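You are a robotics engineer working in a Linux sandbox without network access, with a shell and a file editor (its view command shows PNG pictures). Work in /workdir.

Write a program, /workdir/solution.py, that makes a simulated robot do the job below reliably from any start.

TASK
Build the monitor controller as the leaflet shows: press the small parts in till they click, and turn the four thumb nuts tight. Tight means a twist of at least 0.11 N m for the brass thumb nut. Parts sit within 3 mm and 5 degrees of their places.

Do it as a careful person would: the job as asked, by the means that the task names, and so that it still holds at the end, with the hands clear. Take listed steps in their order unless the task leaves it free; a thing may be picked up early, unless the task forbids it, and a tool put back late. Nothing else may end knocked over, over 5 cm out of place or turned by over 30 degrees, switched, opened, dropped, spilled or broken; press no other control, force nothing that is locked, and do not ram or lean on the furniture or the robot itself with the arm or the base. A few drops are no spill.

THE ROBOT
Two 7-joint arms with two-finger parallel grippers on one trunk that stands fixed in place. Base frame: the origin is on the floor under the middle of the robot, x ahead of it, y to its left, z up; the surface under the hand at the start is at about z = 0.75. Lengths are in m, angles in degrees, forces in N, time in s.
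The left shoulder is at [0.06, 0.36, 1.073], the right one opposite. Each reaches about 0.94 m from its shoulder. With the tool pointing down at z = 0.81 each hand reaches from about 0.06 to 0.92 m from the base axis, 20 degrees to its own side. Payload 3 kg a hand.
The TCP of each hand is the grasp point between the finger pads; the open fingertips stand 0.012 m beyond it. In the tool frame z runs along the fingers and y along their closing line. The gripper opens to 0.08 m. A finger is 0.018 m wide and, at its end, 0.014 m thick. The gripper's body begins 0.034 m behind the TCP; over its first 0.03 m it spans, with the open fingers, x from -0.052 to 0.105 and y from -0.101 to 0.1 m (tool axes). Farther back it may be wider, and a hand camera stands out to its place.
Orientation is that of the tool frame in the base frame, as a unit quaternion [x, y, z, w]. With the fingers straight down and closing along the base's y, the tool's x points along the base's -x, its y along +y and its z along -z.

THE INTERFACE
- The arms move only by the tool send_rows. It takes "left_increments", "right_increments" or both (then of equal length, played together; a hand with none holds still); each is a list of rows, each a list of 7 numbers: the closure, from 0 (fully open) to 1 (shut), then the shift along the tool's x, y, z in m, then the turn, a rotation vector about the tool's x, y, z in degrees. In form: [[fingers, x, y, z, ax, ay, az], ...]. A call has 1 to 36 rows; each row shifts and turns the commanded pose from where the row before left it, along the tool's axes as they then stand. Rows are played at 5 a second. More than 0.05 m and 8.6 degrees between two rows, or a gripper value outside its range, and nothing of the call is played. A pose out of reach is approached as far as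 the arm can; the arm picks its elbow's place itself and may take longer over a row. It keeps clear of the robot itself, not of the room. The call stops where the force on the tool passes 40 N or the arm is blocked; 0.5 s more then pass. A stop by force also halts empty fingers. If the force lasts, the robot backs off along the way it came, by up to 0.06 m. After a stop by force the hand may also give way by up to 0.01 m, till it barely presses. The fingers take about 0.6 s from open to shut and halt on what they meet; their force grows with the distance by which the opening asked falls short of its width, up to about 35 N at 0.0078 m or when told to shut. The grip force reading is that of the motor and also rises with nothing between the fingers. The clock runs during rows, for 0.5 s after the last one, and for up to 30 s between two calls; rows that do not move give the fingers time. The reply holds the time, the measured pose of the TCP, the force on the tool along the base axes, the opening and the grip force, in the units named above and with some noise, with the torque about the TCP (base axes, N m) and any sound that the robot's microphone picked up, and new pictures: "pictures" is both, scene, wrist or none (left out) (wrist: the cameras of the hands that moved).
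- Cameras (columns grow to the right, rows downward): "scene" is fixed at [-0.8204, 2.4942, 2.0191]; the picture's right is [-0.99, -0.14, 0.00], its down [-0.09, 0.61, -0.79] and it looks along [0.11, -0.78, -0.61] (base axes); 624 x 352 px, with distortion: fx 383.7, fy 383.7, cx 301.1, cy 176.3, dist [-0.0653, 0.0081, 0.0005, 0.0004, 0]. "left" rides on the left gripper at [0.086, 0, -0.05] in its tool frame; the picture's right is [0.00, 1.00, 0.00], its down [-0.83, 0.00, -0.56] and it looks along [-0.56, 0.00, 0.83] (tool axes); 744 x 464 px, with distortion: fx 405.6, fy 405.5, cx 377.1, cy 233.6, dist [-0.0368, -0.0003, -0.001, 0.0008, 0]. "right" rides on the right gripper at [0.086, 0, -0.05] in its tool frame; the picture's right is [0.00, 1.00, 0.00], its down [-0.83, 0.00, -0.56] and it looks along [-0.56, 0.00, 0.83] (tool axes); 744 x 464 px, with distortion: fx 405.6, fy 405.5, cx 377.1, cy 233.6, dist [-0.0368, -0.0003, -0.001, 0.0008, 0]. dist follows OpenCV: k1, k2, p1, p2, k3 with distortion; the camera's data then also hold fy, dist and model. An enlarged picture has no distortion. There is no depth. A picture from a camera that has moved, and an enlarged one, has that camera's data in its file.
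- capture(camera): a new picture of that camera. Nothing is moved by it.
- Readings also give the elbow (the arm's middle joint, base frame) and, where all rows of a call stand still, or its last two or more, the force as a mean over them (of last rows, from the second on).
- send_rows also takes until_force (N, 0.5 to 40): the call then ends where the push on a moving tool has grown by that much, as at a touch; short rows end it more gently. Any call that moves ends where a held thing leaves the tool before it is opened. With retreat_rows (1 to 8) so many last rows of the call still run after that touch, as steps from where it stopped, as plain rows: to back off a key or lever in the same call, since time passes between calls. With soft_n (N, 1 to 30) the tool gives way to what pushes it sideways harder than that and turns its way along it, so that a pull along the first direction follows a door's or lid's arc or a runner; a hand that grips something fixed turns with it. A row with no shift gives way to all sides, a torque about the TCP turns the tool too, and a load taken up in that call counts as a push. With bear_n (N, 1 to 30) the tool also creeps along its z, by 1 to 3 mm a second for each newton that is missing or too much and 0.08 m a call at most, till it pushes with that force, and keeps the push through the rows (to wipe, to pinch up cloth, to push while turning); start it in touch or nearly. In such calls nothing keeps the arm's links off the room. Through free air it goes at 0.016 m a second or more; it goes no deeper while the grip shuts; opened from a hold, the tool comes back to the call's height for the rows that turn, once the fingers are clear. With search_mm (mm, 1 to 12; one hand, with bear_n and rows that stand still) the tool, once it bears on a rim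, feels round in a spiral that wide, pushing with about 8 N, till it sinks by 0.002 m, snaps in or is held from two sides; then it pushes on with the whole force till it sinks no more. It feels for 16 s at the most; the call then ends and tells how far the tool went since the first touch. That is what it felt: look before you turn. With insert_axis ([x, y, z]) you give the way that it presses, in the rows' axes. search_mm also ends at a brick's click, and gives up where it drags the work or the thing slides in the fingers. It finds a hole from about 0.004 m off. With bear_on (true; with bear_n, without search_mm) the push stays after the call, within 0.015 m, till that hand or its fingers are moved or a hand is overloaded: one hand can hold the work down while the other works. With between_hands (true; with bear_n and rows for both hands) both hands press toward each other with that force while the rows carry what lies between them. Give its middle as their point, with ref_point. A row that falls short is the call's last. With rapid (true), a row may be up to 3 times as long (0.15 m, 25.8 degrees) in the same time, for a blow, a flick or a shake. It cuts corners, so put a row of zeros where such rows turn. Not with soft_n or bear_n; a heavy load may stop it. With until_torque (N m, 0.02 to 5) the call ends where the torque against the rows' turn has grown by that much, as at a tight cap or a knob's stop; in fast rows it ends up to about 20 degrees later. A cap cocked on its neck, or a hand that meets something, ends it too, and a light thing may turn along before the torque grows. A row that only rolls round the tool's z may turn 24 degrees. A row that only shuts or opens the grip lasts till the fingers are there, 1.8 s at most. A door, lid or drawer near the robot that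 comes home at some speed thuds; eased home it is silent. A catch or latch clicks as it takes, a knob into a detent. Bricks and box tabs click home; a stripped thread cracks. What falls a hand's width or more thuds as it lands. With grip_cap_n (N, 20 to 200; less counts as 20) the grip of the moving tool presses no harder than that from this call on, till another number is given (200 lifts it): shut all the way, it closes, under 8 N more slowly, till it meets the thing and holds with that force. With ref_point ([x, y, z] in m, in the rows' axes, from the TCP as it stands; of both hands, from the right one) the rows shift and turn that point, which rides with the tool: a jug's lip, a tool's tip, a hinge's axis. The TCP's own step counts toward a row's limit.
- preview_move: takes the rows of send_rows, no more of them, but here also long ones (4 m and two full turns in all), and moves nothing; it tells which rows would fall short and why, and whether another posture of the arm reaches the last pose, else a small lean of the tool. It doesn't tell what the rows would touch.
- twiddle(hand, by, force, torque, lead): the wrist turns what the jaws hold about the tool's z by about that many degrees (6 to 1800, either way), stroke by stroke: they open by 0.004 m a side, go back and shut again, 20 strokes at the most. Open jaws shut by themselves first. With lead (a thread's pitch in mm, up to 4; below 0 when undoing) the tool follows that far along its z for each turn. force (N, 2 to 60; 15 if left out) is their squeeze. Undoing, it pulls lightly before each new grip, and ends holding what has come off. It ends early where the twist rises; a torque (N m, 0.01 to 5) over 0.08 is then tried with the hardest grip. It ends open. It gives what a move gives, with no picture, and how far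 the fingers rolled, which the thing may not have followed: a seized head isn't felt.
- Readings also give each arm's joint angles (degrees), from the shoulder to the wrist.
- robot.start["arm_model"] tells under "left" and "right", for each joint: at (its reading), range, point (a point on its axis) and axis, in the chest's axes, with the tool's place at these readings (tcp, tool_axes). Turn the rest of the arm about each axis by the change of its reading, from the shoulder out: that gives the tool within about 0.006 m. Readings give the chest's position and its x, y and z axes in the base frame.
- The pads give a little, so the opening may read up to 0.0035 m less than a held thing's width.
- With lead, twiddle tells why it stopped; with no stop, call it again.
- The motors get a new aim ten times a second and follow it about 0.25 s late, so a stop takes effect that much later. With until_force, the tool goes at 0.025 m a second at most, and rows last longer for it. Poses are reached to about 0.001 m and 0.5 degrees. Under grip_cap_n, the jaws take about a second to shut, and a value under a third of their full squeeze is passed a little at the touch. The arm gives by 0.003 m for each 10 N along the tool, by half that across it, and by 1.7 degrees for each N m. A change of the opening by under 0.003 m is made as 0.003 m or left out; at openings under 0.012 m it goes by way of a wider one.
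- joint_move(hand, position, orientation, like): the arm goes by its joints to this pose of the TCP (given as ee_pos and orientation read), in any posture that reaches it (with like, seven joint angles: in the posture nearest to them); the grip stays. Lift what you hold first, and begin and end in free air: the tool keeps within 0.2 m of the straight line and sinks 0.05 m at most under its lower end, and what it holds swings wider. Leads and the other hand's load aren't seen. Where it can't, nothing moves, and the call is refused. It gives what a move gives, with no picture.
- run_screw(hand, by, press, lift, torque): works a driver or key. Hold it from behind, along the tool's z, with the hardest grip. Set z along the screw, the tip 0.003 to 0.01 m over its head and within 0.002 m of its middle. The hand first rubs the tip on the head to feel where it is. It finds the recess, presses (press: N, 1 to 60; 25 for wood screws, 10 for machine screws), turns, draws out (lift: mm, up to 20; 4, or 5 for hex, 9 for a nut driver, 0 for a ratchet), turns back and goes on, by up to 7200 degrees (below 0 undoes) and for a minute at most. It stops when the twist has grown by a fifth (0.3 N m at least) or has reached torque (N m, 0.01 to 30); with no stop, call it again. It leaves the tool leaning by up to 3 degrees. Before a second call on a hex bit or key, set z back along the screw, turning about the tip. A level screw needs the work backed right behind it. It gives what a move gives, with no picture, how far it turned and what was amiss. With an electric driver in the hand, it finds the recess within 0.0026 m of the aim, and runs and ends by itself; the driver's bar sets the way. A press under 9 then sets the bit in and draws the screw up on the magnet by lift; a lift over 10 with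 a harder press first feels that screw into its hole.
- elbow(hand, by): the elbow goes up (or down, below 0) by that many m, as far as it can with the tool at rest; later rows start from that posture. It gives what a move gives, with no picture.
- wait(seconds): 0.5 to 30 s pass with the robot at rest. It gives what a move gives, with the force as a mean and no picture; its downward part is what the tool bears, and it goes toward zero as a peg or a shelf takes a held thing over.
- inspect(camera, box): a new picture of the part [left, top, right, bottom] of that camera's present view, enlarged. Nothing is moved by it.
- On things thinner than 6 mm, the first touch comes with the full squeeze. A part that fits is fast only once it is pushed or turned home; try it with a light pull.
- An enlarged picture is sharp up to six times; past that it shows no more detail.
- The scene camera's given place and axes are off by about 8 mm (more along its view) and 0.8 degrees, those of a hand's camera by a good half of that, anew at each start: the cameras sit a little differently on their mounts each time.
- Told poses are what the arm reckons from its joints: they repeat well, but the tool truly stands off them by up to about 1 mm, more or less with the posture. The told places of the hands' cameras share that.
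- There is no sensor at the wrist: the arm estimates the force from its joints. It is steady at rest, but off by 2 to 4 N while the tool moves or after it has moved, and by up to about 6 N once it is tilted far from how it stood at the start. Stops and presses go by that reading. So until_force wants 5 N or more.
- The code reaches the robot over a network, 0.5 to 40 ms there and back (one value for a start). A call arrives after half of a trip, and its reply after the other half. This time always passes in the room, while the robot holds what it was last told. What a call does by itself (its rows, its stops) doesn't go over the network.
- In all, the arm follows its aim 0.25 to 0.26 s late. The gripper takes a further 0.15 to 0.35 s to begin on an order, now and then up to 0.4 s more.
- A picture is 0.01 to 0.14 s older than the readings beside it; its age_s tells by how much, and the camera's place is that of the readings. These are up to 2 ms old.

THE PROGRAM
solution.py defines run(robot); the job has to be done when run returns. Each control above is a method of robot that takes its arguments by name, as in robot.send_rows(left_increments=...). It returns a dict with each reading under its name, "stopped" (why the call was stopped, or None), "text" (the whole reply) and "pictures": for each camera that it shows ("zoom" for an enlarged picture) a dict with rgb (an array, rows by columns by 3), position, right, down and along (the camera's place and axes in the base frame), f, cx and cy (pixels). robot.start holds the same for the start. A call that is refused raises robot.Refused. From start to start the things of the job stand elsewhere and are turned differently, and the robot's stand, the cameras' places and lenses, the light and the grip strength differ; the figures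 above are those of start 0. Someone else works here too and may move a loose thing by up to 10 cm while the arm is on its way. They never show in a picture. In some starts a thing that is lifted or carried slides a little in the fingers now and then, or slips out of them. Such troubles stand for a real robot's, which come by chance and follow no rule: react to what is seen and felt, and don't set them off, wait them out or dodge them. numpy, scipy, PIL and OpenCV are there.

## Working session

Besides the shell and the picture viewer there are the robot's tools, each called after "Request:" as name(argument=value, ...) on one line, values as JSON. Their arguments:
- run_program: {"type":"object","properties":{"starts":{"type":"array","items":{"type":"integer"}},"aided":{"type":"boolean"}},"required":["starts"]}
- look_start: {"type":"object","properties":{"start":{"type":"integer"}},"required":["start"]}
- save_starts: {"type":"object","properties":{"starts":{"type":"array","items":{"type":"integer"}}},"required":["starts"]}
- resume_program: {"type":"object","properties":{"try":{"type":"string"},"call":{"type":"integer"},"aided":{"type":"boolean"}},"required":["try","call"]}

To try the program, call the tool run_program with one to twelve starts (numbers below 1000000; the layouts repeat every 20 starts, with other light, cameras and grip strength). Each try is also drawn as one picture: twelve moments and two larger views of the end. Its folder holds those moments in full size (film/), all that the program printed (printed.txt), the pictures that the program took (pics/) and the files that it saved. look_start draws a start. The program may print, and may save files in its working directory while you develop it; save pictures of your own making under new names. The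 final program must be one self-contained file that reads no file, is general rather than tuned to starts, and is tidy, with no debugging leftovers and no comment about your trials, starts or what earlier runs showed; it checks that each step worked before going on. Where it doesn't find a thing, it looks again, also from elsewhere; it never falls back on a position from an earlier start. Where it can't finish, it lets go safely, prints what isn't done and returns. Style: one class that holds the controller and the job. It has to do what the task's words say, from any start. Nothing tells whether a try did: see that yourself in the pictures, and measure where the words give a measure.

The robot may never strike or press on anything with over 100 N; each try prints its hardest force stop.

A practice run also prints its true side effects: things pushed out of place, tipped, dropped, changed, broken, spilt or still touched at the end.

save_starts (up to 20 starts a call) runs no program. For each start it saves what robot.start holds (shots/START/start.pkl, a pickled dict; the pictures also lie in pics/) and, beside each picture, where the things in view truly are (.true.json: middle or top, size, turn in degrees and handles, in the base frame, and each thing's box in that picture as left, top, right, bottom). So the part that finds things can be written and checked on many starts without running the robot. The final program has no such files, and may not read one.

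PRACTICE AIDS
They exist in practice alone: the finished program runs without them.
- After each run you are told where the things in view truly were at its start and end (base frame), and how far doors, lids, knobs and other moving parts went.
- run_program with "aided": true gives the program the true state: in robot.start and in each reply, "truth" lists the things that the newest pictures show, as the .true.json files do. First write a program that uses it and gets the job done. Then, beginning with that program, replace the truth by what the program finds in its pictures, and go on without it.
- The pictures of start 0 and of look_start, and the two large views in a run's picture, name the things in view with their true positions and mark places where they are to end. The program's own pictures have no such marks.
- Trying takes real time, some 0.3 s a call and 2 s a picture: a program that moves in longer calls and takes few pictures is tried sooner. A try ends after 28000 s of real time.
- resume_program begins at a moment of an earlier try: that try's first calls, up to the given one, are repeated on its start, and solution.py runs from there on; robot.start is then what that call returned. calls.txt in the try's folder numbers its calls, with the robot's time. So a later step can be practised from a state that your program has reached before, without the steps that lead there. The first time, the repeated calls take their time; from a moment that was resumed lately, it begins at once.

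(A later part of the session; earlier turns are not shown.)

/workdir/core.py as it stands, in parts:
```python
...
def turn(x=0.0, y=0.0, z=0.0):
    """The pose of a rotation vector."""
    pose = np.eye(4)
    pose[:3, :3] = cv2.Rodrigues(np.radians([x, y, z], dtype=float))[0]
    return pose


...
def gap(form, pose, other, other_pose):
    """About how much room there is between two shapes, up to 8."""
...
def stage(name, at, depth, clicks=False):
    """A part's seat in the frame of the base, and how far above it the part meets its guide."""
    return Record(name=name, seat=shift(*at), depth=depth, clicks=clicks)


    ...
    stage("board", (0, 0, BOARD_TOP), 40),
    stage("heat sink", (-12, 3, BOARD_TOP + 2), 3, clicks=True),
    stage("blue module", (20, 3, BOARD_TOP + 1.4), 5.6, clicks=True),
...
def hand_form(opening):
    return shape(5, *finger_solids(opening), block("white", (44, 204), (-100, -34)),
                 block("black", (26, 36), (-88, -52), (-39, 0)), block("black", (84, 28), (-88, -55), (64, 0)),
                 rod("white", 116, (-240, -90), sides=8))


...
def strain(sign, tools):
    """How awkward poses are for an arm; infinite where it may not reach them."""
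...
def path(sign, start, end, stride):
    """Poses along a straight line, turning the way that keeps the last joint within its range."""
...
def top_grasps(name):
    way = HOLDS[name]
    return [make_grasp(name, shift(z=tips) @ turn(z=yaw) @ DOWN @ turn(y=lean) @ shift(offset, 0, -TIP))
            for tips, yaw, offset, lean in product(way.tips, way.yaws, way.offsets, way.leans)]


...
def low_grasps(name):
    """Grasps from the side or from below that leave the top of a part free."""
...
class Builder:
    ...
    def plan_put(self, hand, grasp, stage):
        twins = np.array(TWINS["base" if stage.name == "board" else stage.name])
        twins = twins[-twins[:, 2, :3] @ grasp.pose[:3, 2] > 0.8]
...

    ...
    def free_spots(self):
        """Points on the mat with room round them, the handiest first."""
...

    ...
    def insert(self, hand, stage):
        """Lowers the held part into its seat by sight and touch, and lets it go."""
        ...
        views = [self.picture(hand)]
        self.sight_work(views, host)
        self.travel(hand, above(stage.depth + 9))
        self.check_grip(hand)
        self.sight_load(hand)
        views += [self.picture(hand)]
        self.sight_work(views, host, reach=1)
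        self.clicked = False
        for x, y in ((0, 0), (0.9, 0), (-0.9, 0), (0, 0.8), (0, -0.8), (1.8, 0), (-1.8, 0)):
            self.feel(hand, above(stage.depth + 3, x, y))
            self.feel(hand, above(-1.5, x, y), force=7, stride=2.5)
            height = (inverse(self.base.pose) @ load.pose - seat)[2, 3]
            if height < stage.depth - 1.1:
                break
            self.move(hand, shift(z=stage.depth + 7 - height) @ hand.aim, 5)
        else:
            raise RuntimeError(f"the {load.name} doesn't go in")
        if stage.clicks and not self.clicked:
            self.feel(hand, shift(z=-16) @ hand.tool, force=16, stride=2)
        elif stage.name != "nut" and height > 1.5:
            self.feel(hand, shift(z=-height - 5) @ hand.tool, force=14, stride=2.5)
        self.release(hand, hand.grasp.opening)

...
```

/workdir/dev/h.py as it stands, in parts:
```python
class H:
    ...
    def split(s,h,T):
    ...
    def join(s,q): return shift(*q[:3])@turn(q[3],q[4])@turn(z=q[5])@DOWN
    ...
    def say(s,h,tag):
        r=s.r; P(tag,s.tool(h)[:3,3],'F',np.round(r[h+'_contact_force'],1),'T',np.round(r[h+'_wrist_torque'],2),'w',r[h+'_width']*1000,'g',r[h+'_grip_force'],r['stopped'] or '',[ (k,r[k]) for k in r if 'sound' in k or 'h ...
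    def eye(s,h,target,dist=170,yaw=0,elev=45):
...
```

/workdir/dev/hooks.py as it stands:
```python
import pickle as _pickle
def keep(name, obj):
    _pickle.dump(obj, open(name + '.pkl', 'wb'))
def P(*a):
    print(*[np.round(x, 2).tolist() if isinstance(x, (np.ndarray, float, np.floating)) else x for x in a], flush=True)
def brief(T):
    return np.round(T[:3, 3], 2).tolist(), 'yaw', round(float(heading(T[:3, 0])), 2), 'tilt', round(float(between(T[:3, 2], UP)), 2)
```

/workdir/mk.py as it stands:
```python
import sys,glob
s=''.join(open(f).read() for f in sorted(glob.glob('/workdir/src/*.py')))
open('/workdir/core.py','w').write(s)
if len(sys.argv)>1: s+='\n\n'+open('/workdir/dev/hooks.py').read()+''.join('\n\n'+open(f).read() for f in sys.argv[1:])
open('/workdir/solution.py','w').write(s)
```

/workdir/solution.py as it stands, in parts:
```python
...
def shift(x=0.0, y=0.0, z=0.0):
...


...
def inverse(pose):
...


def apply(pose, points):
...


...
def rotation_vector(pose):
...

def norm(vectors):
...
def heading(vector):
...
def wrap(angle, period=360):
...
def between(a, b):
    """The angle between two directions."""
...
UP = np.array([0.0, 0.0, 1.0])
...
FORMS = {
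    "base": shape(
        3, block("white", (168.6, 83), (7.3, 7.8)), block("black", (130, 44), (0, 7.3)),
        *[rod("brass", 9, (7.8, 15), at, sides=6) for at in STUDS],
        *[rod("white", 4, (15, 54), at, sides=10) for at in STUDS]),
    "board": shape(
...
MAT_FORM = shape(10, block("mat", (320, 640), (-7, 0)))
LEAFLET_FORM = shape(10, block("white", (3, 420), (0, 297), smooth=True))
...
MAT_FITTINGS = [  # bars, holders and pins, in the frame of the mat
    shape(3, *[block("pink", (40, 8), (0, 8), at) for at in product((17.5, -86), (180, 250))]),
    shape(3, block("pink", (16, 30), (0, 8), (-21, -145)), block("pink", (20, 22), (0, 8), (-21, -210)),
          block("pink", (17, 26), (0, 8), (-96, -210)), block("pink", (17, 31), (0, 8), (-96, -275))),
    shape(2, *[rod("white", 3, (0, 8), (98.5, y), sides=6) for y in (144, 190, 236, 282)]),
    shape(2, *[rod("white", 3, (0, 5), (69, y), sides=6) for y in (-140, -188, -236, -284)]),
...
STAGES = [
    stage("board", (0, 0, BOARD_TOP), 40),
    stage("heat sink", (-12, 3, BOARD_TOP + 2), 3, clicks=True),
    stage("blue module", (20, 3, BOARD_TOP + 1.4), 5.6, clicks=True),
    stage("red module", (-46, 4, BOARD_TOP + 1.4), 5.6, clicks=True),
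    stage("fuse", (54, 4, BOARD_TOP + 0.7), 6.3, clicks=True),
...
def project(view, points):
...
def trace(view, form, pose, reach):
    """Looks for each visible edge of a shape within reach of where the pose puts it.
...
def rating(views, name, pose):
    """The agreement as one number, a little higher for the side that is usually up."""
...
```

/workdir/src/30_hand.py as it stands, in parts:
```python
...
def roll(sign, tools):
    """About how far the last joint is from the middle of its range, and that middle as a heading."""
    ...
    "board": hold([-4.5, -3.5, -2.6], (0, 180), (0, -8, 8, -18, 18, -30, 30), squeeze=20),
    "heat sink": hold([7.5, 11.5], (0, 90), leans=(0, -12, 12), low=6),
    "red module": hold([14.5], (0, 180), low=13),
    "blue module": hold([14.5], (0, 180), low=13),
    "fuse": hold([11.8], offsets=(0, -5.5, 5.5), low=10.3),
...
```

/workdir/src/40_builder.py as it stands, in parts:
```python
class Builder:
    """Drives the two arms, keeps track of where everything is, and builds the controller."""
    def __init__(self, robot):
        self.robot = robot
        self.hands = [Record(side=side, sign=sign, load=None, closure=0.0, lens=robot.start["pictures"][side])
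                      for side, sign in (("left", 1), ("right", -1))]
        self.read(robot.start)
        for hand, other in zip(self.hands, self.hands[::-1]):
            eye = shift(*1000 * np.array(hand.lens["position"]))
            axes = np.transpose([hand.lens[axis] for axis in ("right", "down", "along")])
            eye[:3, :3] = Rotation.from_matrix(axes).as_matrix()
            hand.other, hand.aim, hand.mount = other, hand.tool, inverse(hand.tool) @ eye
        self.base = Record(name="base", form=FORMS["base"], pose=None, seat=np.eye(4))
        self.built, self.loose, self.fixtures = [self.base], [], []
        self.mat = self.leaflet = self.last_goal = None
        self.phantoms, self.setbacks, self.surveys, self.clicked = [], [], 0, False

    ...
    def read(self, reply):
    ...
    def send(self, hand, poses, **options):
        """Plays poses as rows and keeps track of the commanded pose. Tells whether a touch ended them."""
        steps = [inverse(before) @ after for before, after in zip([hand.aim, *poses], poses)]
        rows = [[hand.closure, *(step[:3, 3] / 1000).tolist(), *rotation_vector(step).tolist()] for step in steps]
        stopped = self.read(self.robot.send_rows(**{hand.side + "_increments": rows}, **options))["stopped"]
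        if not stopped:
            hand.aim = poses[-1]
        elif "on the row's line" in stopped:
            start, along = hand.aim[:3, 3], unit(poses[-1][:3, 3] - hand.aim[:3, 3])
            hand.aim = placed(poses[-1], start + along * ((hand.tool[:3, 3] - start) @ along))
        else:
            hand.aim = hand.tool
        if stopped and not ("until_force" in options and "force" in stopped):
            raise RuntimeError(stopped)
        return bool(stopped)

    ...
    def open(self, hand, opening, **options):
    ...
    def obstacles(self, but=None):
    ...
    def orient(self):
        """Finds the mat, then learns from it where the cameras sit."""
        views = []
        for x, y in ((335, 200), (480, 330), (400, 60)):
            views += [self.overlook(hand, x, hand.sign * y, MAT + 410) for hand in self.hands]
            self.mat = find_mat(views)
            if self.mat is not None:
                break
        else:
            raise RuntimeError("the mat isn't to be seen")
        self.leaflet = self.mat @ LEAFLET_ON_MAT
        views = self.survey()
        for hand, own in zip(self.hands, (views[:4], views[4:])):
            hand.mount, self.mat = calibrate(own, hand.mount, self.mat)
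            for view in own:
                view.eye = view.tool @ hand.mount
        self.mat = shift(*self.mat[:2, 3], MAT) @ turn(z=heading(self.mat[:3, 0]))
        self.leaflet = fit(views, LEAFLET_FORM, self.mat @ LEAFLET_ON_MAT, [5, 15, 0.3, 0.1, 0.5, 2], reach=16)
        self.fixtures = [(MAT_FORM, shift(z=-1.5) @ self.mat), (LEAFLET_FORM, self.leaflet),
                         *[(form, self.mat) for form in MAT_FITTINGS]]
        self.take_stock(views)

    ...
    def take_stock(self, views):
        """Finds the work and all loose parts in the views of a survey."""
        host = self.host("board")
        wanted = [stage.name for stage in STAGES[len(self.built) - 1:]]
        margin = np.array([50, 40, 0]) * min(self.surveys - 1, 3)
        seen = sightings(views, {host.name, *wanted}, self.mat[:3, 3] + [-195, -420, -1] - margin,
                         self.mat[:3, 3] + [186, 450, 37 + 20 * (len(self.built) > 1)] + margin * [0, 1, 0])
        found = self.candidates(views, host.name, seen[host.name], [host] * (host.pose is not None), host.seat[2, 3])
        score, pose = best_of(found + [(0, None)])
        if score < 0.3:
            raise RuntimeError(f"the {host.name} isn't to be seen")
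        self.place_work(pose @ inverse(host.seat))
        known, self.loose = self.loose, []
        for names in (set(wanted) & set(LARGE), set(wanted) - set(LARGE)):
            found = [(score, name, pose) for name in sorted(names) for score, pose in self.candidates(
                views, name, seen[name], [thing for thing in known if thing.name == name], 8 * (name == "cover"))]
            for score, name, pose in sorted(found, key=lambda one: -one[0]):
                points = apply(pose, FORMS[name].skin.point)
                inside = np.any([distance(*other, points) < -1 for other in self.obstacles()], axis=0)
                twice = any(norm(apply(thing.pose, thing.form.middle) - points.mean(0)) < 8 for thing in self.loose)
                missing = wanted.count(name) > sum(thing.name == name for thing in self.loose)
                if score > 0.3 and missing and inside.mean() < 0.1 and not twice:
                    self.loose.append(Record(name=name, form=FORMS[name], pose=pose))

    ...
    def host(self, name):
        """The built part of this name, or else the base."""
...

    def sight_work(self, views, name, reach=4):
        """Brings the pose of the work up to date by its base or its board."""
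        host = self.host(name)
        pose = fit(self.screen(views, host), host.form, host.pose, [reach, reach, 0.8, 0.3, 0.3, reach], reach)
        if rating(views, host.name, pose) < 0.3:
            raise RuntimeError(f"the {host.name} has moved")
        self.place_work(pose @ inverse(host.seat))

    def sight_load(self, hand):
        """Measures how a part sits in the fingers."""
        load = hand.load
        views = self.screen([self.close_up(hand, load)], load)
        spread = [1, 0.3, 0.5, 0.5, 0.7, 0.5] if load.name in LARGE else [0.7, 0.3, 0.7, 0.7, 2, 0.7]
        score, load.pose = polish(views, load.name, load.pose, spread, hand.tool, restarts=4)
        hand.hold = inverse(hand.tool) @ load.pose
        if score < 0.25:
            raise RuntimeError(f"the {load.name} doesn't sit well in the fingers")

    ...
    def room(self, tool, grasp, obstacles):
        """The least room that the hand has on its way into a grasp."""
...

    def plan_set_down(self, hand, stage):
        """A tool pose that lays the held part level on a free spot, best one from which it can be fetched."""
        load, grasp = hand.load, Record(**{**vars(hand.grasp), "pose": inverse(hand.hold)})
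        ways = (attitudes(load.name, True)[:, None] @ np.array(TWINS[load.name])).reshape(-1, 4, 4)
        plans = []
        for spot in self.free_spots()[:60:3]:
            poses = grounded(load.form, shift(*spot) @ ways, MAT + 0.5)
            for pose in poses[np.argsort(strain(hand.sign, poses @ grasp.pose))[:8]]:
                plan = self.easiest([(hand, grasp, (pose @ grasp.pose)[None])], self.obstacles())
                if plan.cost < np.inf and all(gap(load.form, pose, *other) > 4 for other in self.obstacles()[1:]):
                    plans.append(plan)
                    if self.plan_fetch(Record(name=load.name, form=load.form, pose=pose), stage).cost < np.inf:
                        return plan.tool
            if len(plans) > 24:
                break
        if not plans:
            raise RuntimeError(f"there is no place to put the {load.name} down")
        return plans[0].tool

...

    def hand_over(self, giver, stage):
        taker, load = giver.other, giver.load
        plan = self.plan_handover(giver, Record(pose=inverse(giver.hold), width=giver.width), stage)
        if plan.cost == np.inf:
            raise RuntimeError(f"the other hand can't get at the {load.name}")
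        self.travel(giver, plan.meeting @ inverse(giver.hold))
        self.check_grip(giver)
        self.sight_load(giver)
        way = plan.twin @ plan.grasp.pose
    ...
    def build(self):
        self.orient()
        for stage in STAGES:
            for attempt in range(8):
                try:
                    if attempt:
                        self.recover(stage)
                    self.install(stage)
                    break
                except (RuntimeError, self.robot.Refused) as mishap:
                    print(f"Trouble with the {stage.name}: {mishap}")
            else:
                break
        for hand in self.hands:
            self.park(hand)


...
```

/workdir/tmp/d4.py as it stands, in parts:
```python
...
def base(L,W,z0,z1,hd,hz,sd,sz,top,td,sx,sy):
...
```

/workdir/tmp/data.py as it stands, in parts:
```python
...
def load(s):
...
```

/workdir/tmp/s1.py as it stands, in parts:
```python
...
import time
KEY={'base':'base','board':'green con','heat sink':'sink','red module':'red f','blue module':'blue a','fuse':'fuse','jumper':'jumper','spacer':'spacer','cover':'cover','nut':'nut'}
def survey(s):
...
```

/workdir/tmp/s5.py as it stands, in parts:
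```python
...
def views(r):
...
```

```bash
cd /workdir && cat > dev/log.py <<'E'
import time as _time, base64 as _b64
G=Record(n=0,t=0,truth=[],pic=0,t0=_time.time(),b=None,depth=0,skip=0)
KEYS={'base':'base','board':'green con','heat sink':'sink','red module':'red f','blue module':'blue a','fuse':'fuse','jumper':'jumper','spacer':'spacer','cover':'cover','nut':'nut'}
class Proxy:
    def __init__(s,r): s._r=r; s.start=r.start; s.Refused=r.Refused
    def __getattr__(s,k):
        f=getattr(s._r,k)
        def g(**a):
            G.n+=1; r=f(**a); G.t=r.get('t',G.t); G.last=r
            if r.get('truth'): G.truth=r['truth']
            if r.get('heard'): L('heard',r['heard'])
            if r['stopped'] and "row's line" not in r['stopped']: L('STOP',k,r['stopped'])
            if k=='twiddle':
                h=a['hand']; L('twiddle',np.array(r[h+'_ee_pos'])*1000,[l for l in r['text'].split('\n') if 'rolled' in l or 'strokes' in l],r[h+'_wrist_torque'])
            if k=='elbow': L('elbow',a['hand'],r[a['hand']+'_elbow'])
            for h in ('left','right'):
                if abs(r[h+'_elbow'][1])>0.47: L('ELBOW OUT',h,r[h+'_elbow'])
            return r
        return g
def L(*a): P(f'{G.n:4d}',' '*G.depth,*a)
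def pz(T): return f"({T[0,3]:.1f},{T[1,3]:.1f},{T[2,3]:.1f} y{heading(T[:3,0]):.1f} t{between(T[:3,2],UP):.1f})"
def tz(T): return f"({T[0,3]:.0f},{T[1,3]:.0f},{T[2,3]:.0f} y{wrap(sum(roll(1,T))):.0f} lean{between(T[:3,2],-UP):.0f})"
def vs_truth(name,pose):
    m=apply(pose,FORMS[name].middle); c=[(norm(m-np.array(t['centre'])*1000),t) for t in G.truth if KEYS[name] in t['name']]
    if not c: return ''
    e,t=min(c,key=lambda x:x[0]); return f"truth{(np.array(t['centre'])*1000-m).round(1).tolist()} y{t['yaw']} t{t['tilt']}"
def overlay(views,items,tag):
    ims=[]
    for v in views[:4]:
        im=np.clip(v.rgb[...,::-1]*1.2,0,255).astype(np.uint8).copy()
        for F,Q in items:
            f=trace(v,F,Q,max(.4,2*norm(Q[:3,3]-v.eye[:3,3])/v.focal))
            for p,s in zip(project(v,f[:,:3]),f[:,7]): cv2.circle(im,tuple(np.round(p*16).astype(int)),18,(0,int(255*s),int(255*(1-s))),-1,cv2.LINE_AA,4)
        ims.append(cv2.rotate(im,cv2.ROTATE_180))
    cv2.imwrite(f'o{G.n:04d}_{tag.replace(" ","")}.jpg',np.hstack(ims),[cv2.IMWRITE_JPEG_QUALITY,80])
_polish=polish
def polish(views,name,pose,spread,axes=np.eye(4),restarts=10):
    s,Q=_polish(views,name,pose,spread,axes,restarts)
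    if G.stack[-1] not in ('candidates',) and not (G.stack[-1]=='study' and restarts==0):
        mid=FORMS[name].middle; d=(apply(Q,mid)-apply(pose,mid))@axes[:3,:3]; r=rotation_vector(Q@inverse(pose))@axes[:3,:3]
        L(G.stack[-1],name,round(s,2),pz(Q),'moved',d.round(1),r.round(1),vs_truth(name,Q)); overlay(views,[(FORMS[name],Q)],G.stack[-1]+'_'+name)
    return s,Q
G.stack=['']
def wrapm(name,before=None,after=None):
    f=getattr(Builder,name)
    def g(self,*a,**k):
        x=before(self,*a,**k) if before else None
        G.stack.append(name)
        try: r=f(self,*a,**k)
        finally: G.stack.pop()
        if after: after(self,r,x,*a,**k)
        return r
    setattr(Builder,name,g)
def state(b):
    th=lambda t:dict(name=t.name,pose=t.pose,seat=getattr(t,'seat',None))
    return dict(n=G.n,built=[th(t) for t in b.built],loose=[th(t) for t in b.loose],mat=b.mat,leaflet=b.leaflet,surveys=b.surveys,
        hands=[dict(aim=h.aim,mount=h.mount,gain=h.gain,closure=h.closure,lens={k:(v if k!='rgb' else v.shape) for k,v in h.lens.items()}) for h in b.hands])
def b_install(b,st):
    L('=====',st.name,len(b.built),'sim',G.t,'real',round(_time.time()-G.t0)); keep(f's{len(b.built):02d}_{G.n}',state(b))
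wrapm('install',b_install)
def a_stock(b,r,x,views):
    L('stock',round(_time.time()-x),'s',pz(b.base.pose),*[f"{t.name}{apply(t.pose,t.form.middle).round().astype(int).tolist()}" for t in b.loose])
    for v in views: v.screens=[]
    for k in (0,4): overlay(views[k:k+4],[(t.form,t.pose) for t in b.loose+b.built]+b.fixtures[1:],f'stock{k}')
wrapm('take_stock',lambda *a:_time.time(),a_stock)
wrapm('orient',None,lambda b,r,x:L('mat',pz(b.mat),'leaflet',pz(inverse(b.mat)@b.leaflet),[(h.mount[:3,3].round(1).tolist(),h.gain.round(2).tolist()) for h in b.hands]))
for _n in ('candidates','study','sight_load','hand_over','confirm'): wrapm(_n)
wrapm('take',lambda b,t,p:L('take',t.name,p.hand.side,tz(p.tool),'cost',round(p.cost,1),'touch',p.grasp.touch,'room',round(b.room(p.tool,p.grasp,b.obstacles(t)),1)),lambda b,r,x,t,p:L('  held',p.hand.width,'of',round(p.grasp.width,1),'miss',(r@p.grasp.pose)[:3,3].round(1)))
def a_work(b,r,x,views,name,**k):
    h=b.host(name); d=inverse(x)@b.base.pose
    L('work',h.name,round(rating(views,h.name,h.pose),2),pz(b.base.pose),'moved',d[:3,3].round(1),rotation_vector(d).round(1),vs_truth(h.name,h.pose)); overlay(views,[(h.form,h.pose)],'work')
wrapm('sight_work',lambda b,*a,**k:b.base.pose,a_work)
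def a_feel(b,r,x,hand,goal,*a,**k):
    if r or G.stack[-1] in('insert','press'):
        if G.stack[-1]=='insert' and not r and not a and not k: return
        L('feel',G.stack[-1],'touch' if r else 'free','left',(hand.tool-goal)[:3,3].round(1),'F',G.last[hand.side+'_contact_force'],('h',round((inverse(b.base.pose)@hand.load.pose)[2,3]-G.seat[2,3],1)) if hand.load and G.stack[-1]=='insert' else '')
wrapm('feel',None,a_feel)
def b_insert(b,hand,st): G.seat=st.seat; L('insert',hand.side,'width',hand.width)
wrapm('insert',b_insert,lambda b,r,x,hand,st:L('  in',tz(hand.tool),b.clicked))
wrapm('press',lambda *a:L('press'))
wrapm('set_down',None,lambda b,r,x,hand,st:L('set down',tz(hand.tool)))
def run(robot):
    b=G.b=Builder(Proxy(robot)) if not RESUME else resume(robot)
    try: b.build()
    finally: L('END built',len(b.built)-1,'of',len(STAGES),'sim',G.t,'real',round(_time.time()-G.t0))
RESUME=None
def resume(robot):
    S=_pickle.loads(_b64.b64decode(RESUME)); G.n=S['n']; px=Proxy(robot); px.start=dict(robot.start)
    px.start['pictures']={s:{**h['lens'],'rgb':np.zeros(h['lens']['rgb'])} for s,h in zip(('left','right'),S['hands'])}
    b=Builder(px)
    for h,x in zip(b.hands,S['hands']): h.aim,h.mount,h.gain,h.closure=x['aim'],x['mount'],x['gain'],x['closure']
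    mk=lambda t:Record(form=FORMS[t['name']],**t)
    b.built=[mk(t) for t in S['built']]; b.base=b.built[0]; b.loose=[mk(t) for t in S['loose']]; b.mat,b.leaflet,b.surveys=S['mat'],S['leaflet'],S['surveys']
    b.fixtures=[(MAT_FORM,shift(z=-1.5)@b.mat),(LEAFLET_FORM,b.leaflet),*[(f,b.mat) for f in MAT_FITTINGS]]
    b.orient=lambda:None
    return b
E
cat > res.py <<'E'
# python3 res.py runs/NNN_startX stage_index [extra dev scripts] -> builds solution.py for resume_program
import sys,glob,base64,subprocess,pickle
f=sorted(glob.glob(f'{sys.argv[1]}/s{int(sys.argv[2]):02d}_*.pkl'),key=lambda f:int(f.split('_')[-1][:-4]))[0]
open('/workdir/dev/_res.py','w').write('RESUME='+repr(base64.b64encode(open(f,'rb').read()).decode())+'\n')
subprocess.run(['python3','/workdir/mk.py','dev/log.py','dev/_res.py']+sys.argv[3:]); print('call',f.split('_')[-1][:-4])
E
python3 - <<'E'
def sub(f,a,b,n=1):
    s=open(f).read(); assert a in s,(f,a); open(f,'w').write(s.replace(a,b) if n==0 else s.replace(a,b,n))
sub('/workdir/src/40_builder.py','''        for stage in STAGES:
            for attempt''','''        for stage in STAGES[len(self.built) - 1:]:
            for attempt''')
E
cat > dev/stop.py <<'E'
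_rec=Builder.recover
def _stop(self,st):
    G.fails=getattr(G,'fails',0)+1
    if G.fails>MAXFAIL: raise SystemExit
    _rec(self,st)
Builder.recover=_stop
MAXFAIL=0
E
python3 mk.py dev/log.py dev/stop.py
```

```text
(no output)
```

Request:
run_program(starts=[7], aided=true)

```text
start 7: the program crashed; ended at 4 s after 3 calls; force stops 0; side effects: none; picture: runs/026_start7/film.png
truly, at the start (base frame, m): steel controller base middle [0.599, -0.001, 0.784], turned -90.0 degrees; green controller board middle [0.481, 0.002, 0.764], turned -115.0 degrees; white spacer middle [0.619, 0.417, 0.764], turned -129.0 degrees; white spacer middle [0.566, 0.426, 0.764], turned -112.0 degrees; white spacer middle [0.746, 0.258, 0.771], turned 70.0 degrees; white spacer middle [0.658, 0.138, 0.771], turned 43.0 degrees; clear cover middle [0.616, 0.26, 0.767], turned -90.0 degrees; black heat sink middle [0.486, 0.115, 0.766], turned 43.0 degrees; blue audio module middle [0.626, -0.124, 0.76], turned 161.0 degrees; orange fuse middle [0.731, 0.041, 0.76], turned 43.0 degrees; brass thumb nut middle [0.755, -0.154, 0.763], turned 131.0 degrees; brass thumb nut middle [0.535, -0.199, 0.763], turned 12.0 degrees; brass thumb nut middle [0.643, -0.195, 0.763], turned -15.0 degrees; brass thumb nut middle [0.69, -0.266, 0.763], turned -117.0 degrees; blue kit board middle [0.598, 0.045, 0.758], turned -90.0 degrees
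truly, at the end (base frame, m): steel controller base middle [0.599, -0.001, 0.784], turned -90.0 degrees; green controller board middle [0.481, 0.002, 0.764], turned -115.0 degrees; white spacer middle [0.619, 0.417, 0.764], turned -129.0 degrees; white spacer middle [0.566, 0.426, 0.764], turned -112.0 degrees; white spacer middle [0.746, 0.258, 0.771], turned 70.0 degrees; white spacer middle [0.658, 0.138, 0.771], turned 43.0 degrees; clear cover middle [0.616, 0.26, 0.767], turned -90.0 degrees; black heat sink middle [0.486, 0.115, 0.766], turned 43.0 degrees; red firmware module middle [0.499, -0.271, 0.76], turned -26.0 degrees; blue audio module middle [0.626, -0.124, 0.76], turned 161.0 degrees; orange fuse middle [0.731, 0.041, 0.76], turned 43.0 degrees; yellow voltage jumper middle [0.494, -0.185, 0.761], turned 29.0 degrees; brass thumb nut middle [0.755, -0.154, 0.763], turned 131.0 degrees; brass thumb nut middle [0.535, -0.199, 0.763], turned 12.0 degrees; brass thumb nut middle [0.643, -0.195, 0.763], turned -15.0 degrees; brass thumb nut middle [0.69, -0.266, 0.763], turned -117.0 degrees
   3  END built 0 of 15 sim 3.9 real 4
Traceback (most recent call last):
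  File "solution.py", line 1498, in run
    try: b.build()
         ~~~~~~~^^
  File "solution.py", line 1386, in build
    self.orient()
    ~~~~~~~~~~~^^
  File "solution.py", line 1463, in g
    try: r=f(self,*a,**k)
           ~^^^^^^^^^^^^^
  File "solution.py", line 939, in orient
    views += [self.overlook(hand, x, hand.sign * y, MAT + 410) for hand in self.hands]
              ~~~~~~~~~~~~~^^^^^^^^^^^^^^^^^^^^^^^^^^^^^^^^^^^
  File "solution.py", line 933, in overlook
    return self.picture(hand)
           ~~~~~~~~~~~~^^^^^^
  File "solution.py", line 903, in picture
    picture = self.read(self.robot.inspect(camera=hand.side, box=box))["pictures"]["zoom"]
                        ~~~~~~~~~~~~~~~~~~^^^^^^^^^^^^^^^^^^^^^^^^^^^
  File "solution.py", line 1431, in g
    if abs(r[h+'_elbow'][1])>0.47: L('ELBOW OUT',h,r[h+'_elbow'])
           ~^^^^^^^^^^^^
KeyError: 'left_elbow'
```

```bash
cd /workdir && cat > sub.py <<'E'
def sub(f,a,b,n=1):
    f=f if '/' in f else '/workdir/src/'+{'h':'00_head.py','s':'10_shapes.py','p':'15_parts.py','v':'20_vision.py','q':'25_search.py','g':'30_hand.py','b':'40_builder.py'}[f]
    s=open(f).read(); assert a in s,(f,a); assert n==0 or s.count(a)==1,('many',a); open(f,'w').write(s.replace(a,b))
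E
python3 - <<'E'
from sub import sub
sub('b','picture = self.read(self.robot.inspect(camera=hand.side, box=box))["pictures"]["zoom"]','picture = self.robot.inspect(camera=hand.side, box=box)["pictures"]["zoom"]')
sub('dev/log.py',"G.t=r.get('t',G.t); G.last=r\n            if r.get('truth'): G.truth=r['truth']\n","G.t=r.get('t',G.t)\n            if r.get('truth'): G.truth=r['truth']\n            if k=='inspect': return r\n            G.last=r\n")
E
python3 mk.py dev/log.py dev/stop.py; wc core.py
```

```text
 1403  8787 71796 core.py
```

Request:
run_program(starts=[7], aided=true)

```text
start 7: the program ran to its end; ended at 149 s after 98 calls; force stops 0; side effects: ct sink is still touched; picture: runs/027_start7/film.png
truly, at the start (base frame, m): steel controller base middle [0.599, -0.001, 0.784], turned -90.0 degrees; green controller board middle [0.481, 0.002, 0.764], turned -115.0 degrees; white spacer middle [0.619, 0.417, 0.764], turned -129.0 degrees; white spacer middle [0.566, 0.426, 0.764], turned -112.0 degrees; white spacer middle [0.746, 0.258, 0.771], turned 70.0 degrees; white spacer middle [0.658, 0.138, 0.771], turned 43.0 degrees; clear cover middle [0.616, 0.26, 0.767], turned -90.0 degrees; black heat sink middle [0.486, 0.115, 0.766], turned 43.0 degrees; blue audio module middle [0.626, -0.124, 0.76], turned 161.0 degrees; orange fuse middle [0.731, 0.041, 0.76], turned 43.0 degrees; brass thumb nut middle [0.755, -0.154, 0.763], turned 131.0 degrees; brass thumb nut middle [0.535, -0.199, 0.763], turned 12.0 degrees; brass thumb nut middle [0.643, -0.195, 0.763], turned -15.0 degrees; brass thumb nut middle [0.69, -0.266, 0.763], turned -117.0 degrees; blue kit board middle [0.598, 0.045, 0.758], turned -90.0 degrees
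truly, at the end (base frame, m): steel controller base middle [0.598, 0.0, 0.784], turned -89.0 degrees; green controller board middle [0.599, -0.001, 0.779], turned -88.0 degrees; white spacer middle [0.619, 0.417, 0.764], turned -129.0 degrees; white spacer middle [0.566, 0.426, 0.764], turned -112.0 degrees; white spacer middle [0.746, 0.258, 0.771], turned 70.0 degrees; white spacer middle [0.658, 0.138, 0.771], turned 43.0 degrees; clear cover middle [0.616, 0.26, 0.767], turned -90.0 degrees; black heat sink middle [0.605, 0.012, 0.793], turned 91.0 degrees; red firmware module middle [0.499, -0.271, 0.76], turned -26.0 degrees; blue audio module middle [0.626, -0.124, 0.76], turned 161.0 degrees; orange fuse middle [0.731, 0.041, 0.76], turned 43.0 degrees; yellow voltage jumper middle [0.494, -0.185, 0.761], turned 29.0 degrees; brass thumb nut middle [0.755, -0.154, 0.763], turned 131.0 degrees; brass thumb nut middle [0.535, -0.199, 0.763], turned 12.0 degrees; brass thumb nut middle [0.643, -0.195, 0.763], turned -15.0 degrees; brass thumb nut middle [0.69, -0.266, 0.763], turned -117.0 degrees
  41  insert right width 57.5
  44  sight_load board 0.6 (533.6,-3.5,848.0 y-89.7 t0.1) moved [-0.3, -0.1, 0.2] [-0.0, -0.1, -0.0] truth[-0.6, 0.5, 0.6] y-90.0 t0
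  45  work base 0.7 (598.3,-1.5,756.7 y-89.4 t0.2) moved [-0.2, -0.4, -0.4] [-0.1, 0.1, 0.1] truth[0.7, 0.6, 0.3] y-90.0 t0
  48  sight_load board 0.6 (598.2,-3.0,821.7 y-89.2 t0.1) moved [-0.1, -0.0, 0.2] [-0.0, 0.0, 0.0] truth[-0.2, 1.0, 0.9] y-89.0 t0
  49  work base 0.66 (598.6,-1.3,756.3 y-89.3 t0.2) moved [-0.3, 0.3, -0.4] [-0.0, 0.1, 0.1] truth[0.4, 0.3, 0.7] y-90.0 t0
  51  feel insert free left [1.0, 0.1, 1.6] F [-1.9, -2.3, 4.2] ('h', np.float64(0.3))
  52    in (600,-32,784 y90 lean0) False
  53  ===== heat sink 2 sim 91.8 real 105
  60  study heat sink 0.63 (485.9,115.3,757.8 y43.4 t0.2) moved [-0.1, 0.0, 0.2] [-0.0, -0.1, 0.0] truth[0.1, -0.3, -0.2] y43.0 t0
  60  take heat sink left (486,115,777 y-47 lean0) cost 1.4 touch 72 room 8
  64  take heat sink 0.54 (485.7,115.4,757.7 y43.4 t0.2) moved [-0.2, 0.1, -0.1] [-0.0, -0.0, -0.0] truth[0.3, -0.4, -0.1] y43.0 t0
  67    held 21.1 of 21.8 miss [-0.3, 0.0, 0.4]
  69  sight_load heat sink 0.59 (485.4,115.0,782.1 y-136.6 t0.1) moved [-0.2, 0.0, 0.1] [0.1, 0.5, -0.0] truth[0.6, 0.0, -0.5] y43.0 t0
  69  insert left width 21.1
  72  sight_load heat sink 0.59 (600.4,75.2,831.3 y-89.5 t0.5) moved [-0.1, 0.0, 0.1] [-0.0, 0.3, 0.0] truth[0.5, -0.2, 0.3] y90.0 t0
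  73  work board 0.62 (599.8,-0.2,756.4 y-89.5 t0.2) moved [-1.1, 1.2, 0.1] [0.0, -0.0, -0.2] truth[-0.8, 0.2, 0.6] y-90.0 t0
  76  sight_load heat sink 0.53 (602.3,12.0,786.1 y-89.5 t0.4) moved [-0.0, 0.0, 0.1] [0.0, 0.2, -0.0] truth[0.6, -0.0, -0.5] y91.0 t0
  77  work board 0.6 (599.8,-0.4,756.4 y-89.6 t0.1) moved [0.2, -0.0, 0.0] [0.1, -0.1, -0.1] truth[-0.8, 0.4, 0.6] y-90.0 t0
  79  feel insert touch left [-0.1, -0.2, 3.7] F [-2.9, 1.0, 0.8] ('h', np.float64(2.2))
  82  feel insert touch left [0.3, 0.3, 3.7] F [-1.8, 0.0, 3.1] ('h', np.float64(2.2))
  85  feel insert touch left [0.6, -0.6, 5.2] F [-2.2, 1.4, -0.9] ('h', np.float64(3.7))
  88  feel insert touch left [0.2, 0.1, 5.8] F [-1.8, 1.1, -0.7] ('h', np.float64(4.3))
  91  feel insert touch left [-0.3, 0.3, 3.6] F [-2.0, -0.8, 0.6] ('h', np.float64(2.1))
  94  feel insert touch left [0.5, -0.1, 3.8] F [-1.7, 1.0, 4.8] ('h', np.float64(2.2))
  97  feel insert touch left [0.3, 0.2, 5.2] F [-1.6, 1.7, 2.6] ('h', np.float64(3.7))
Trouble with the heat sink: the heat sink doesn't go in
  98  END built 1 of 15 sim 149.0 real 167
```

```bash
cd /workdir && wc -l src/*; python3 - <<'E'
from sub import sub
sub('b','''        for x, y in ((0, 0), (0.9, 0), (-0.9, 0), (0, 0.8), (0, -0.8), (1.8, 0), (-1.8, 0)):
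''','''        rim = stage.depth
        for x, y in ((0, 0), (0.9, 0), (-0.9, 0), (0, 0.8), (0, -0.8), (1.8, 0), (0, 0), (-1.8, 0), (0.9, 0), (-0.9, 0)):
''')
sub('b','''            if height < stage.depth - 1.1:
                break
''','''            if height < min(rim, stage.depth + 1.2) - 1.1:
                break
            rim = max(rim, height)
''')
sub('p','BOARD_TOP + 2), 3, clicks','BOARD_TOP + 2), 3.7, clicks')
sub('dev/log.py',"('h',round((inverse(b.base.pose)@hand.load.pose)[2,3]-G.seat[2,3],1))","'h %.1f'%((inverse(b.base.pose)@hand.load.pose)[2,3]-G.seat[2,3])")
E
python3 res.py runs/027_start7 2 dev/stop.py; head -30 runs/027_start7/printed.txt | cut -c1-400
```

```text
   81 src/00_head.py
  112 src/10_shapes.py
   87 src/15_parts.py
  121 src/20_vision.py
  227 src/25_search.py
  148 src/30_hand.py
  627 src/40_builder.py
 1403 total
call 53
  24  stock 28 s (598.9,-1.2,757.0 y90.5 t0.1) board[481, 2, 764] cover[616, 260, 766] spacer[659, 138, 770] nut[535, -199, 763] nut[690, -266, 763] nut[643, -195, 763] nut[755, -154, 763] spacer[746, 258, 771] red module[500, -271, 760] fuse[731, 41, 760] blue module[626, -124, 760] jumper[495, -185, 761] heat sink[486, 115, 765] spacer[619, 417, 764] spacer[566, 427, 764]
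  24  mat (598.4,45.1,757.0 y0.1 t0.0) leaflet (200.2,-3.7,-6.8 y-0.4 t27.1) [([86.8, -1.1, -46.5], [1.29, 1.21, 1.15]), ([88.7, 3.7, -55.3], [1.09, 1.12, 1.09])]
  24  ===== board 1 sim 27.0 real 53
  28  work base 0.67 (598.7,-1.7,757.1 y90.5 t0.1) moved [-0.5, 0.2, 0.1] [0.0, 0.1, -0.0] truth[0.3, 0.7, -0.1] y-90.0 t0
  32  study board 0.66 (481.1,1.7,758.9 y-115.3 t0.3) moved [-0.0, -0.0, 0.0] [0.0, 0.0, 0.0] truth[-0.1, 0.3, -0.3] y-115.0 t0
  32  take board right (468,-25,768 y65 lean0) cost 6.8 touch 12 room 0.7
  36  take board 0.63 (481.1,1.0,758.8 y-115.3 t0.3) moved [-0.0, -0.7, -0.2] [-0.0, 0.0, -0.0] truth[-0.1, 1.0, -0.2] y-115.0 t0
  39    held 57.5 of 58.0 miss [-0.3, 0.0, 0.9]
  41  sight_load board 0.59 (482.0,1.2,782.1 y-114.9 t0.3) moved [-0.2, -0.1, 0.3] [-0.0, -0.4, -0.1] truth[0.0, 0.8, 0.5] y-115.0 t0
  41  insert right width 57.5
  44  sight_load board 0.6 (533.6,-3.5,848.0 y-89.7 t0.1) moved [-0.3, -0.1, 0.2] [-0.0, -0.1, -0.0] truth[-0.6, 0.5, 0.6] y-90.0 t0
  45  work base 0.7 (598.3,-1.5,756.7 y-89.4 t0.2) moved [-0.2, -0.4, -0.4] [-0.1, 0.1, 0.1] truth[0.7, 0.6, 0.3] y-90.0 t0
  48  sight_load board 0.6 (598.2,-3.0,821.7 y-89.2 t0.1) moved [-0.1, -0.0, 0.2] [-0.0, 0.0, 0.0] truth[-0.2, 1.0, 0.9] y-89.0 t0
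  49  work base 0.66 (598.6,-1.3,756.3 y-89.3 t0.2) moved [-0.3, 0.3, -0.4] [-0.0, 0.1, 0.1] truth[0.4, 0.3, 0.7] y-90.0 t0
  51  feel insert free left [1.0, 0.1, 1.6] F [-1.9, -2.3, 4.2] ('h', np.float64(0.3))
  52    in (600,-32,784 y90 lean0) False
  53  ===== heat sink 2 sim 91.8 real 105
  60  study heat sink 0.63 (485.9,115.3,757.8 y43.4 t0.2) moved [-0.1, 0.0, 0.2] [-0.0, -0.1, 0.0] truth[0.1, -0.3, -0.2] y43.0 t0
  60  take heat sink left (486,115,777 y-47 lean0) cost 1.4 touch 72 room 8
  64  take heat sink 0.54 (485.7,115.4,757.7 y43.4 t0.2) moved [-0.2, 0.1, -0.1] [-0.0, -0.0, -0.0] truth[0.3, -0.4, -0.1] y43.0 t0
  67    held 21.1 of 21.8 miss [-0.3, 0.0, 0.4]
  69  sight_load heat sink 0.59 (485.4,115.0,782.1 y-136.6 t0.1) moved [-0.2, 0.0, 0.1] [0.1, 0.5, -0.0] truth[0.6, 0.0, -0.5] y43.0 t0
  69  insert left width 21.1
  72  sight_load heat sink 0.59 (600.4,75.2,831.3 y-89.5 t0.5) moved [-0.1, 0.0, 0.1] [-0.0, 0.3, 0.0] truth[0.5, -0.2, 0.3] y90.0 t0
  73  work board 0.62 (599.8,-0.2,756.4 y-89.5 t0.2) moved [-1.1, 1.2, 0.1] [0.0, -0.0, -0.2] truth[-0.8, 0.2, 0.6] y-90.0 t0
  76  sight_load heat sink 0.53 (602.3,12.0,786.1 y-89.5 t0.4) moved [-0.0, 0.0, 0.1] [0.0, 0.2, -0.0] truth[0.6, -0.0, -0.5] y91.0 t0
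  77  work board 0.6 (599.8,-0.4,756.4 y-89.6 t0.1) moved [0.2, -0.0, 0.0] [0.1, -0.1, -0.1] truth[-0.8, 0.4, 0.6] y-90.0 t0
  79  feel insert touch left [-0.1, -0.2, 3.7] F [-2.9, 1.0, 0.8] ('h', np.float64(2.2))
  82  feel insert touch left [0.3, 0.3, 3.7] F [-1.8, 0.0, 3.1] ('h', np.float64(2.2))
  85  feel insert touch left [0.6, -0.6, 5.2] F [-2.2, 1.4, -0.9] ('h', np.float64(3.7))
```

Request:
resume_program(try="runs/027_start7", call=53, aided=true)

```text
start 7: the program ran to its end; ended at 283 s after 123 calls; force stops 0; side effects: none; picture: runs/028_start7/film.png
truly, at the start (base frame, m): steel controller base middle [0.599, -0.001, 0.784], turned -90.0 degrees; green controller board middle [0.481, 0.002, 0.764], turned -115.0 degrees; white spacer middle [0.619, 0.417, 0.764], turned -129.0 degrees; white spacer middle [0.566, 0.426, 0.764], turned -112.0 degrees; white spacer middle [0.746, 0.258, 0.771], turned 70.0 degrees; white spacer middle [0.658, 0.138, 0.771], turned 43.0 degrees; clear cover middle [0.616, 0.26, 0.767], turned -90.0 degrees; black heat sink middle [0.486, 0.115, 0.766], turned 43.0 degrees; blue audio module middle [0.626, -0.124, 0.76], turned 161.0 degrees; orange fuse middle [0.731, 0.041, 0.76], turned 43.0 degrees; brass thumb nut middle [0.755, -0.154, 0.763], turned 131.0 degrees; brass thumb nut middle [0.535, -0.199, 0.763], turned 12.0 degrees; brass thumb nut middle [0.643, -0.195, 0.763], turned -15.0 degrees; brass thumb nut middle [0.69, -0.266, 0.763], turned -117.0 degrees; blue kit board middle [0.598, 0.045, 0.758], turned -90.0 degrees
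truly, at the end (base frame, m): steel controller base middle [0.599, -0.001, 0.784], turned -90.0 degrees; green controller board middle [0.6, 0.0, 0.779], turned -90.0 degrees; white spacer middle [0.619, 0.417, 0.764], turned -129.0 degrees; white spacer middle [0.566, 0.426, 0.764], turned -112.0 degrees; white spacer middle [0.746, 0.258, 0.771], turned 70.0 degrees; white spacer middle [0.658, 0.138, 0.771], turned 43.0 degrees; clear cover middle [0.616, 0.26, 0.767], turned -90.0 degrees; black heat sink middle [0.603, 0.012, 0.784], turned 90.0 degrees; blue audio module middle [0.498, 0.002, 0.76], turned -180.0 degrees; orange fuse middle [0.731, 0.041, 0.76], turned 43.0 degrees; brass thumb nut middle [0.755, -0.154, 0.763], turned 131.0 degrees; blue kit board middle [0.598, 0.045, 0.758], turned -90.0 degrees; leaflet middle [0.89, 0.04, 0.883], turned -90.0 degrees
90.0 t0
  81  feel insert touch left [0.1, 0.6, 3.9] F [-0.9, -0.3, 2.5] h 2.4
  82  feel insert touch left [-0.1, -0.5, 15.8] F [-0.1, 0.1, 4.3] h 2.2
  83    in (602,12,797 y0 lean1) False
  84  press
  94  heard snap
  94  feel press touch left [0.3, -0.0, 27.4] F [-1.1, -0.7, 2.6] 
  95  ===== blue module 3 sim 155.6 real 126
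 102  study blue module 0.64 (622.2,-135.4,760.2 y-18.9 t90.5) moved [-0.1, -0.1, 0.3] [-0.4, 0.1, 0.1] truth[0.3, 1.2, -0.4] y161.0 t90
 102  take blue module right (626,-125,770 y71 lean1) cost 1.0 touch 36 room 2.7
 106  take blue module 0.68 (622.2,-135.6,760.2 y-18.9 t90.5) moved [0.0, -0.2, -0.1] [0.0, 0.0, 0.0] truth[0.3, 1.4, -0.3] y161.0 t90
 109    held 19.8 of 20.8 miss [0.2, 0.0, 0.2]
 111  sight_load blue module 0.67 (622.8,-135.4,785.0 y-18.8 t90.2) moved [-0.3, -0.0, -0.0] [0.0, 0.0, -0.0] truth[-0.3, 1.2, -0.2] y161.0 t90
 115  feel set_down touch left [0.7, -0.7, 1.8] F [-0.4, -1.9, 1.6] 
 117  set down (499,-1,798 y90 lean0)
 124  study blue module 0.66 (498.8,-10.8,760.0 y0.4 t90.3) moved [-0.1, -0.1, 0.2] [-0.4, -0.1, -0.0] truth[0.2, -0.0, -0.2] y-180.0 t90
 124  take blue module left (499,0,770 y-90 lean0) cost 1.0 touch 36 room 2.7
 133  take blue module 0.71 (498.7,-10.2,759.8 y0.4 t90.0) moved [-0.1, 0.5, -0.1] [0.3, -0.0, -0.0] truth[0.3, -0.6, -0.1] y-180.0 t90
 136    held 19.8 of 20.8 miss [-0.3, 0.0, -0.1]
 138  sight_load blue module 0.62 (498.8,-10.2,784.4 y0.2 t90.1) moved [-0.0, 0.1, -0.3] [0.1, -0.1, -0.0] truth[0.2, 0.4, 0.4] y-180.0 t90
 144  set down (499,1,796 y-90 lean0)
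 153  study blue module 0.66 (499.3,-11.0,760.5 y-0.2 t90.2) moved [-0.2, -0.1, 0.4] [-0.4, 0.3, -0.0] truth[-0.3, 0.2, -0.7] y180.0 t90
 153  take blue module right (499,-0,770 y90 lean1) cost 1.0 touch 36 room 2.9
 155  elbow right [0.2579, -0.283, 1.321]
 158  take blue module 0.59 (499.6,-11.5,760.4 y-0.1 t90.2) moved [0.4, -0.5, -0.1] [-0.0, -0.0, 0.1] truth[-0.6, 0.7, -0.6] y180.0 t90
 161    held 19.8 of 20.8 miss [0.3, 0.0, -0.2]
 163  sight_load blue module 0.56 (500.1,-11.3,785.1 y-0.0 t90.3) moved [-0.2, -0.0, -0.0] [0.2, -0.2, -0.1] truth[-0.1, 1.5, -0.3] y-180.0 t90
 167  feel set_down touch left [-0.6, 0.5, 2.1] F [-1.3, -0.4, 0.6] 
 169  set down (498,0,798 y90 lean1)
 176  study blue module 0.62 (497.4,-9.9,761.1 y0.2 t91.1) moved [0.0, 0.0, 0.0] [0.0, -0.0, 0.0] truth[0.7, 1.1, -1.1] y-180.0 t90
Trouble with the blue module: there is no way to grasp the blue module
 176  END built 2 of 15 sim 283.3 real 251
```

```bash
cd /workdir && python3 - <<'E'
from sub import sub
sub('dev/log.py',"def L(*a): P(f'{G.n:4d}',' '*G.depth,*a)","""def L(*a):
    line=' '.join(str(np.round(x,2).tolist() if isinstance(x,(np.ndarray,float,np.floating)) else x) for x in (f'{G.n:4d}',*a))
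    open('log.txt','a').write(line+'\\n')
    if a[0]=='END built': _print(line)
_print=print
def print(*a,**k): _print(G.n,*a,flush=True); L('!!',*a)""")
E
cat > tmp/off.py <<'E'
import sys,glob,pickle,time; sys.path.insert(0,'/workdir')
from core import *
np.set_printoptions(precision=2,suppress=True)
def pz(T): return f"({T[0,3]:.1f},{T[1,3]:.1f},{T[2,3]:.1f} y{heading(T[:3,0]):.1f} t{between(T[:3,2],UP):.1f})"
def tz(T): return f"({T[0,3]:.0f},{T[1,3]:.0f},{T[2,3]:.0f} y{wrap(sum(roll(1,T))):.0f} lean{between(T[:3,2],-UP):.0f})"
def load(run,k):
    S=pickle.load(open(sorted(glob.glob(f'/workdir/runs/{run}*/s{k:02d}_*.pkl'))[0],'rb'))
    b=Builder(Record(start=pickle.load(open('/workdir/shots/0/start.pkl','rb'))))
    for h,x in zip(b.hands,S['hands']): h.aim,h.mount,h.gain,h.closure=x['aim'],x['mount'],x['gain'],x['closure']
    mk=lambda t:Record(form=FORMS[t['name']],**t)
    b.built=[mk(t) for t in S['built']]; b.base=b.built[0]; b.loose=[mk(t) for t in S['loose']]; b.mat,b.leaflet,b.surveys=S['mat'],S['leaflet'],S['surveys']
    b.fixtures=[(MAT_FORM,shift(z=-1.5)@b.mat),(LEAFLET_FORM,b.leaflet),*[(f,b.mat) for f in MAT_FITTINGS]]
    return b
E
cat > tmp/a.py <<'E'
from off import *
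b=load('028',3); st=STAGES[2]; L,R=b.hands
for h in b.hands:
    for g in top_grasps(st.name): print(h.side,b.plan_put(h,g,st).cost)
g=low_grasps(st.name)[4]; print(g.pose,g.width)
for t in top_grasps(st.name): print(gap(hand_form(21),g.pose,hand_form(t.opening),t.pose))
print(b.free_spots()[0])
M=shift(500,0,887)@turn(x=-45)@turn(z=0)
for s in range(0,360,90):
    M=shift(500,0,887)@turn(x=-45)@turn(z=s); print(s,tz(M@g.pose),strain(-1,M@g.pose),[(tz(M@t.pose),strain(1,M@t.pose)) for t in top_grasps(st.name)])
E
cd tmp && python3 a.py
```

```text
left 0.530286593533636
left inf
right inf
right 0.534406609576745
[[ 0.  -1.   0.  -0. ]
 [ 0.   0.   1.  -9.7]
 [-1.   0.   0.   4. ]
 [ 0.   0.   0.   1. ]] 20.800000000000004
-1.7999999999999972
-1.7999999999999972
[498.43  -0.08 757.  ]
0 (500,-4,897 y90 lean45) 1.2672391078626906 [('(500,18,906 y0 lean45)', array(1.59)), ('(500,18,906 y-180 lean45)', array(1.74))]
90 (510,3,890 y135 lean90) inf [('(500,19,906 y90 lean45)', array(inf)), ('(500,19,906 y-90 lean45)', array(1.27))]
180 (500,10,883 y-90 lean135) inf [('(500,19,905 y-180 lean45)', array(1.74)), ('(500,19,905 y0 lean45)', array(1.59))]
270 (490,3,890 y45 lean90) 5.134146645746511 [('(500,19,906 y-90 lean45)', array(1.27)), ('(500,19,906 y90 lean45)', array(inf))]
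```

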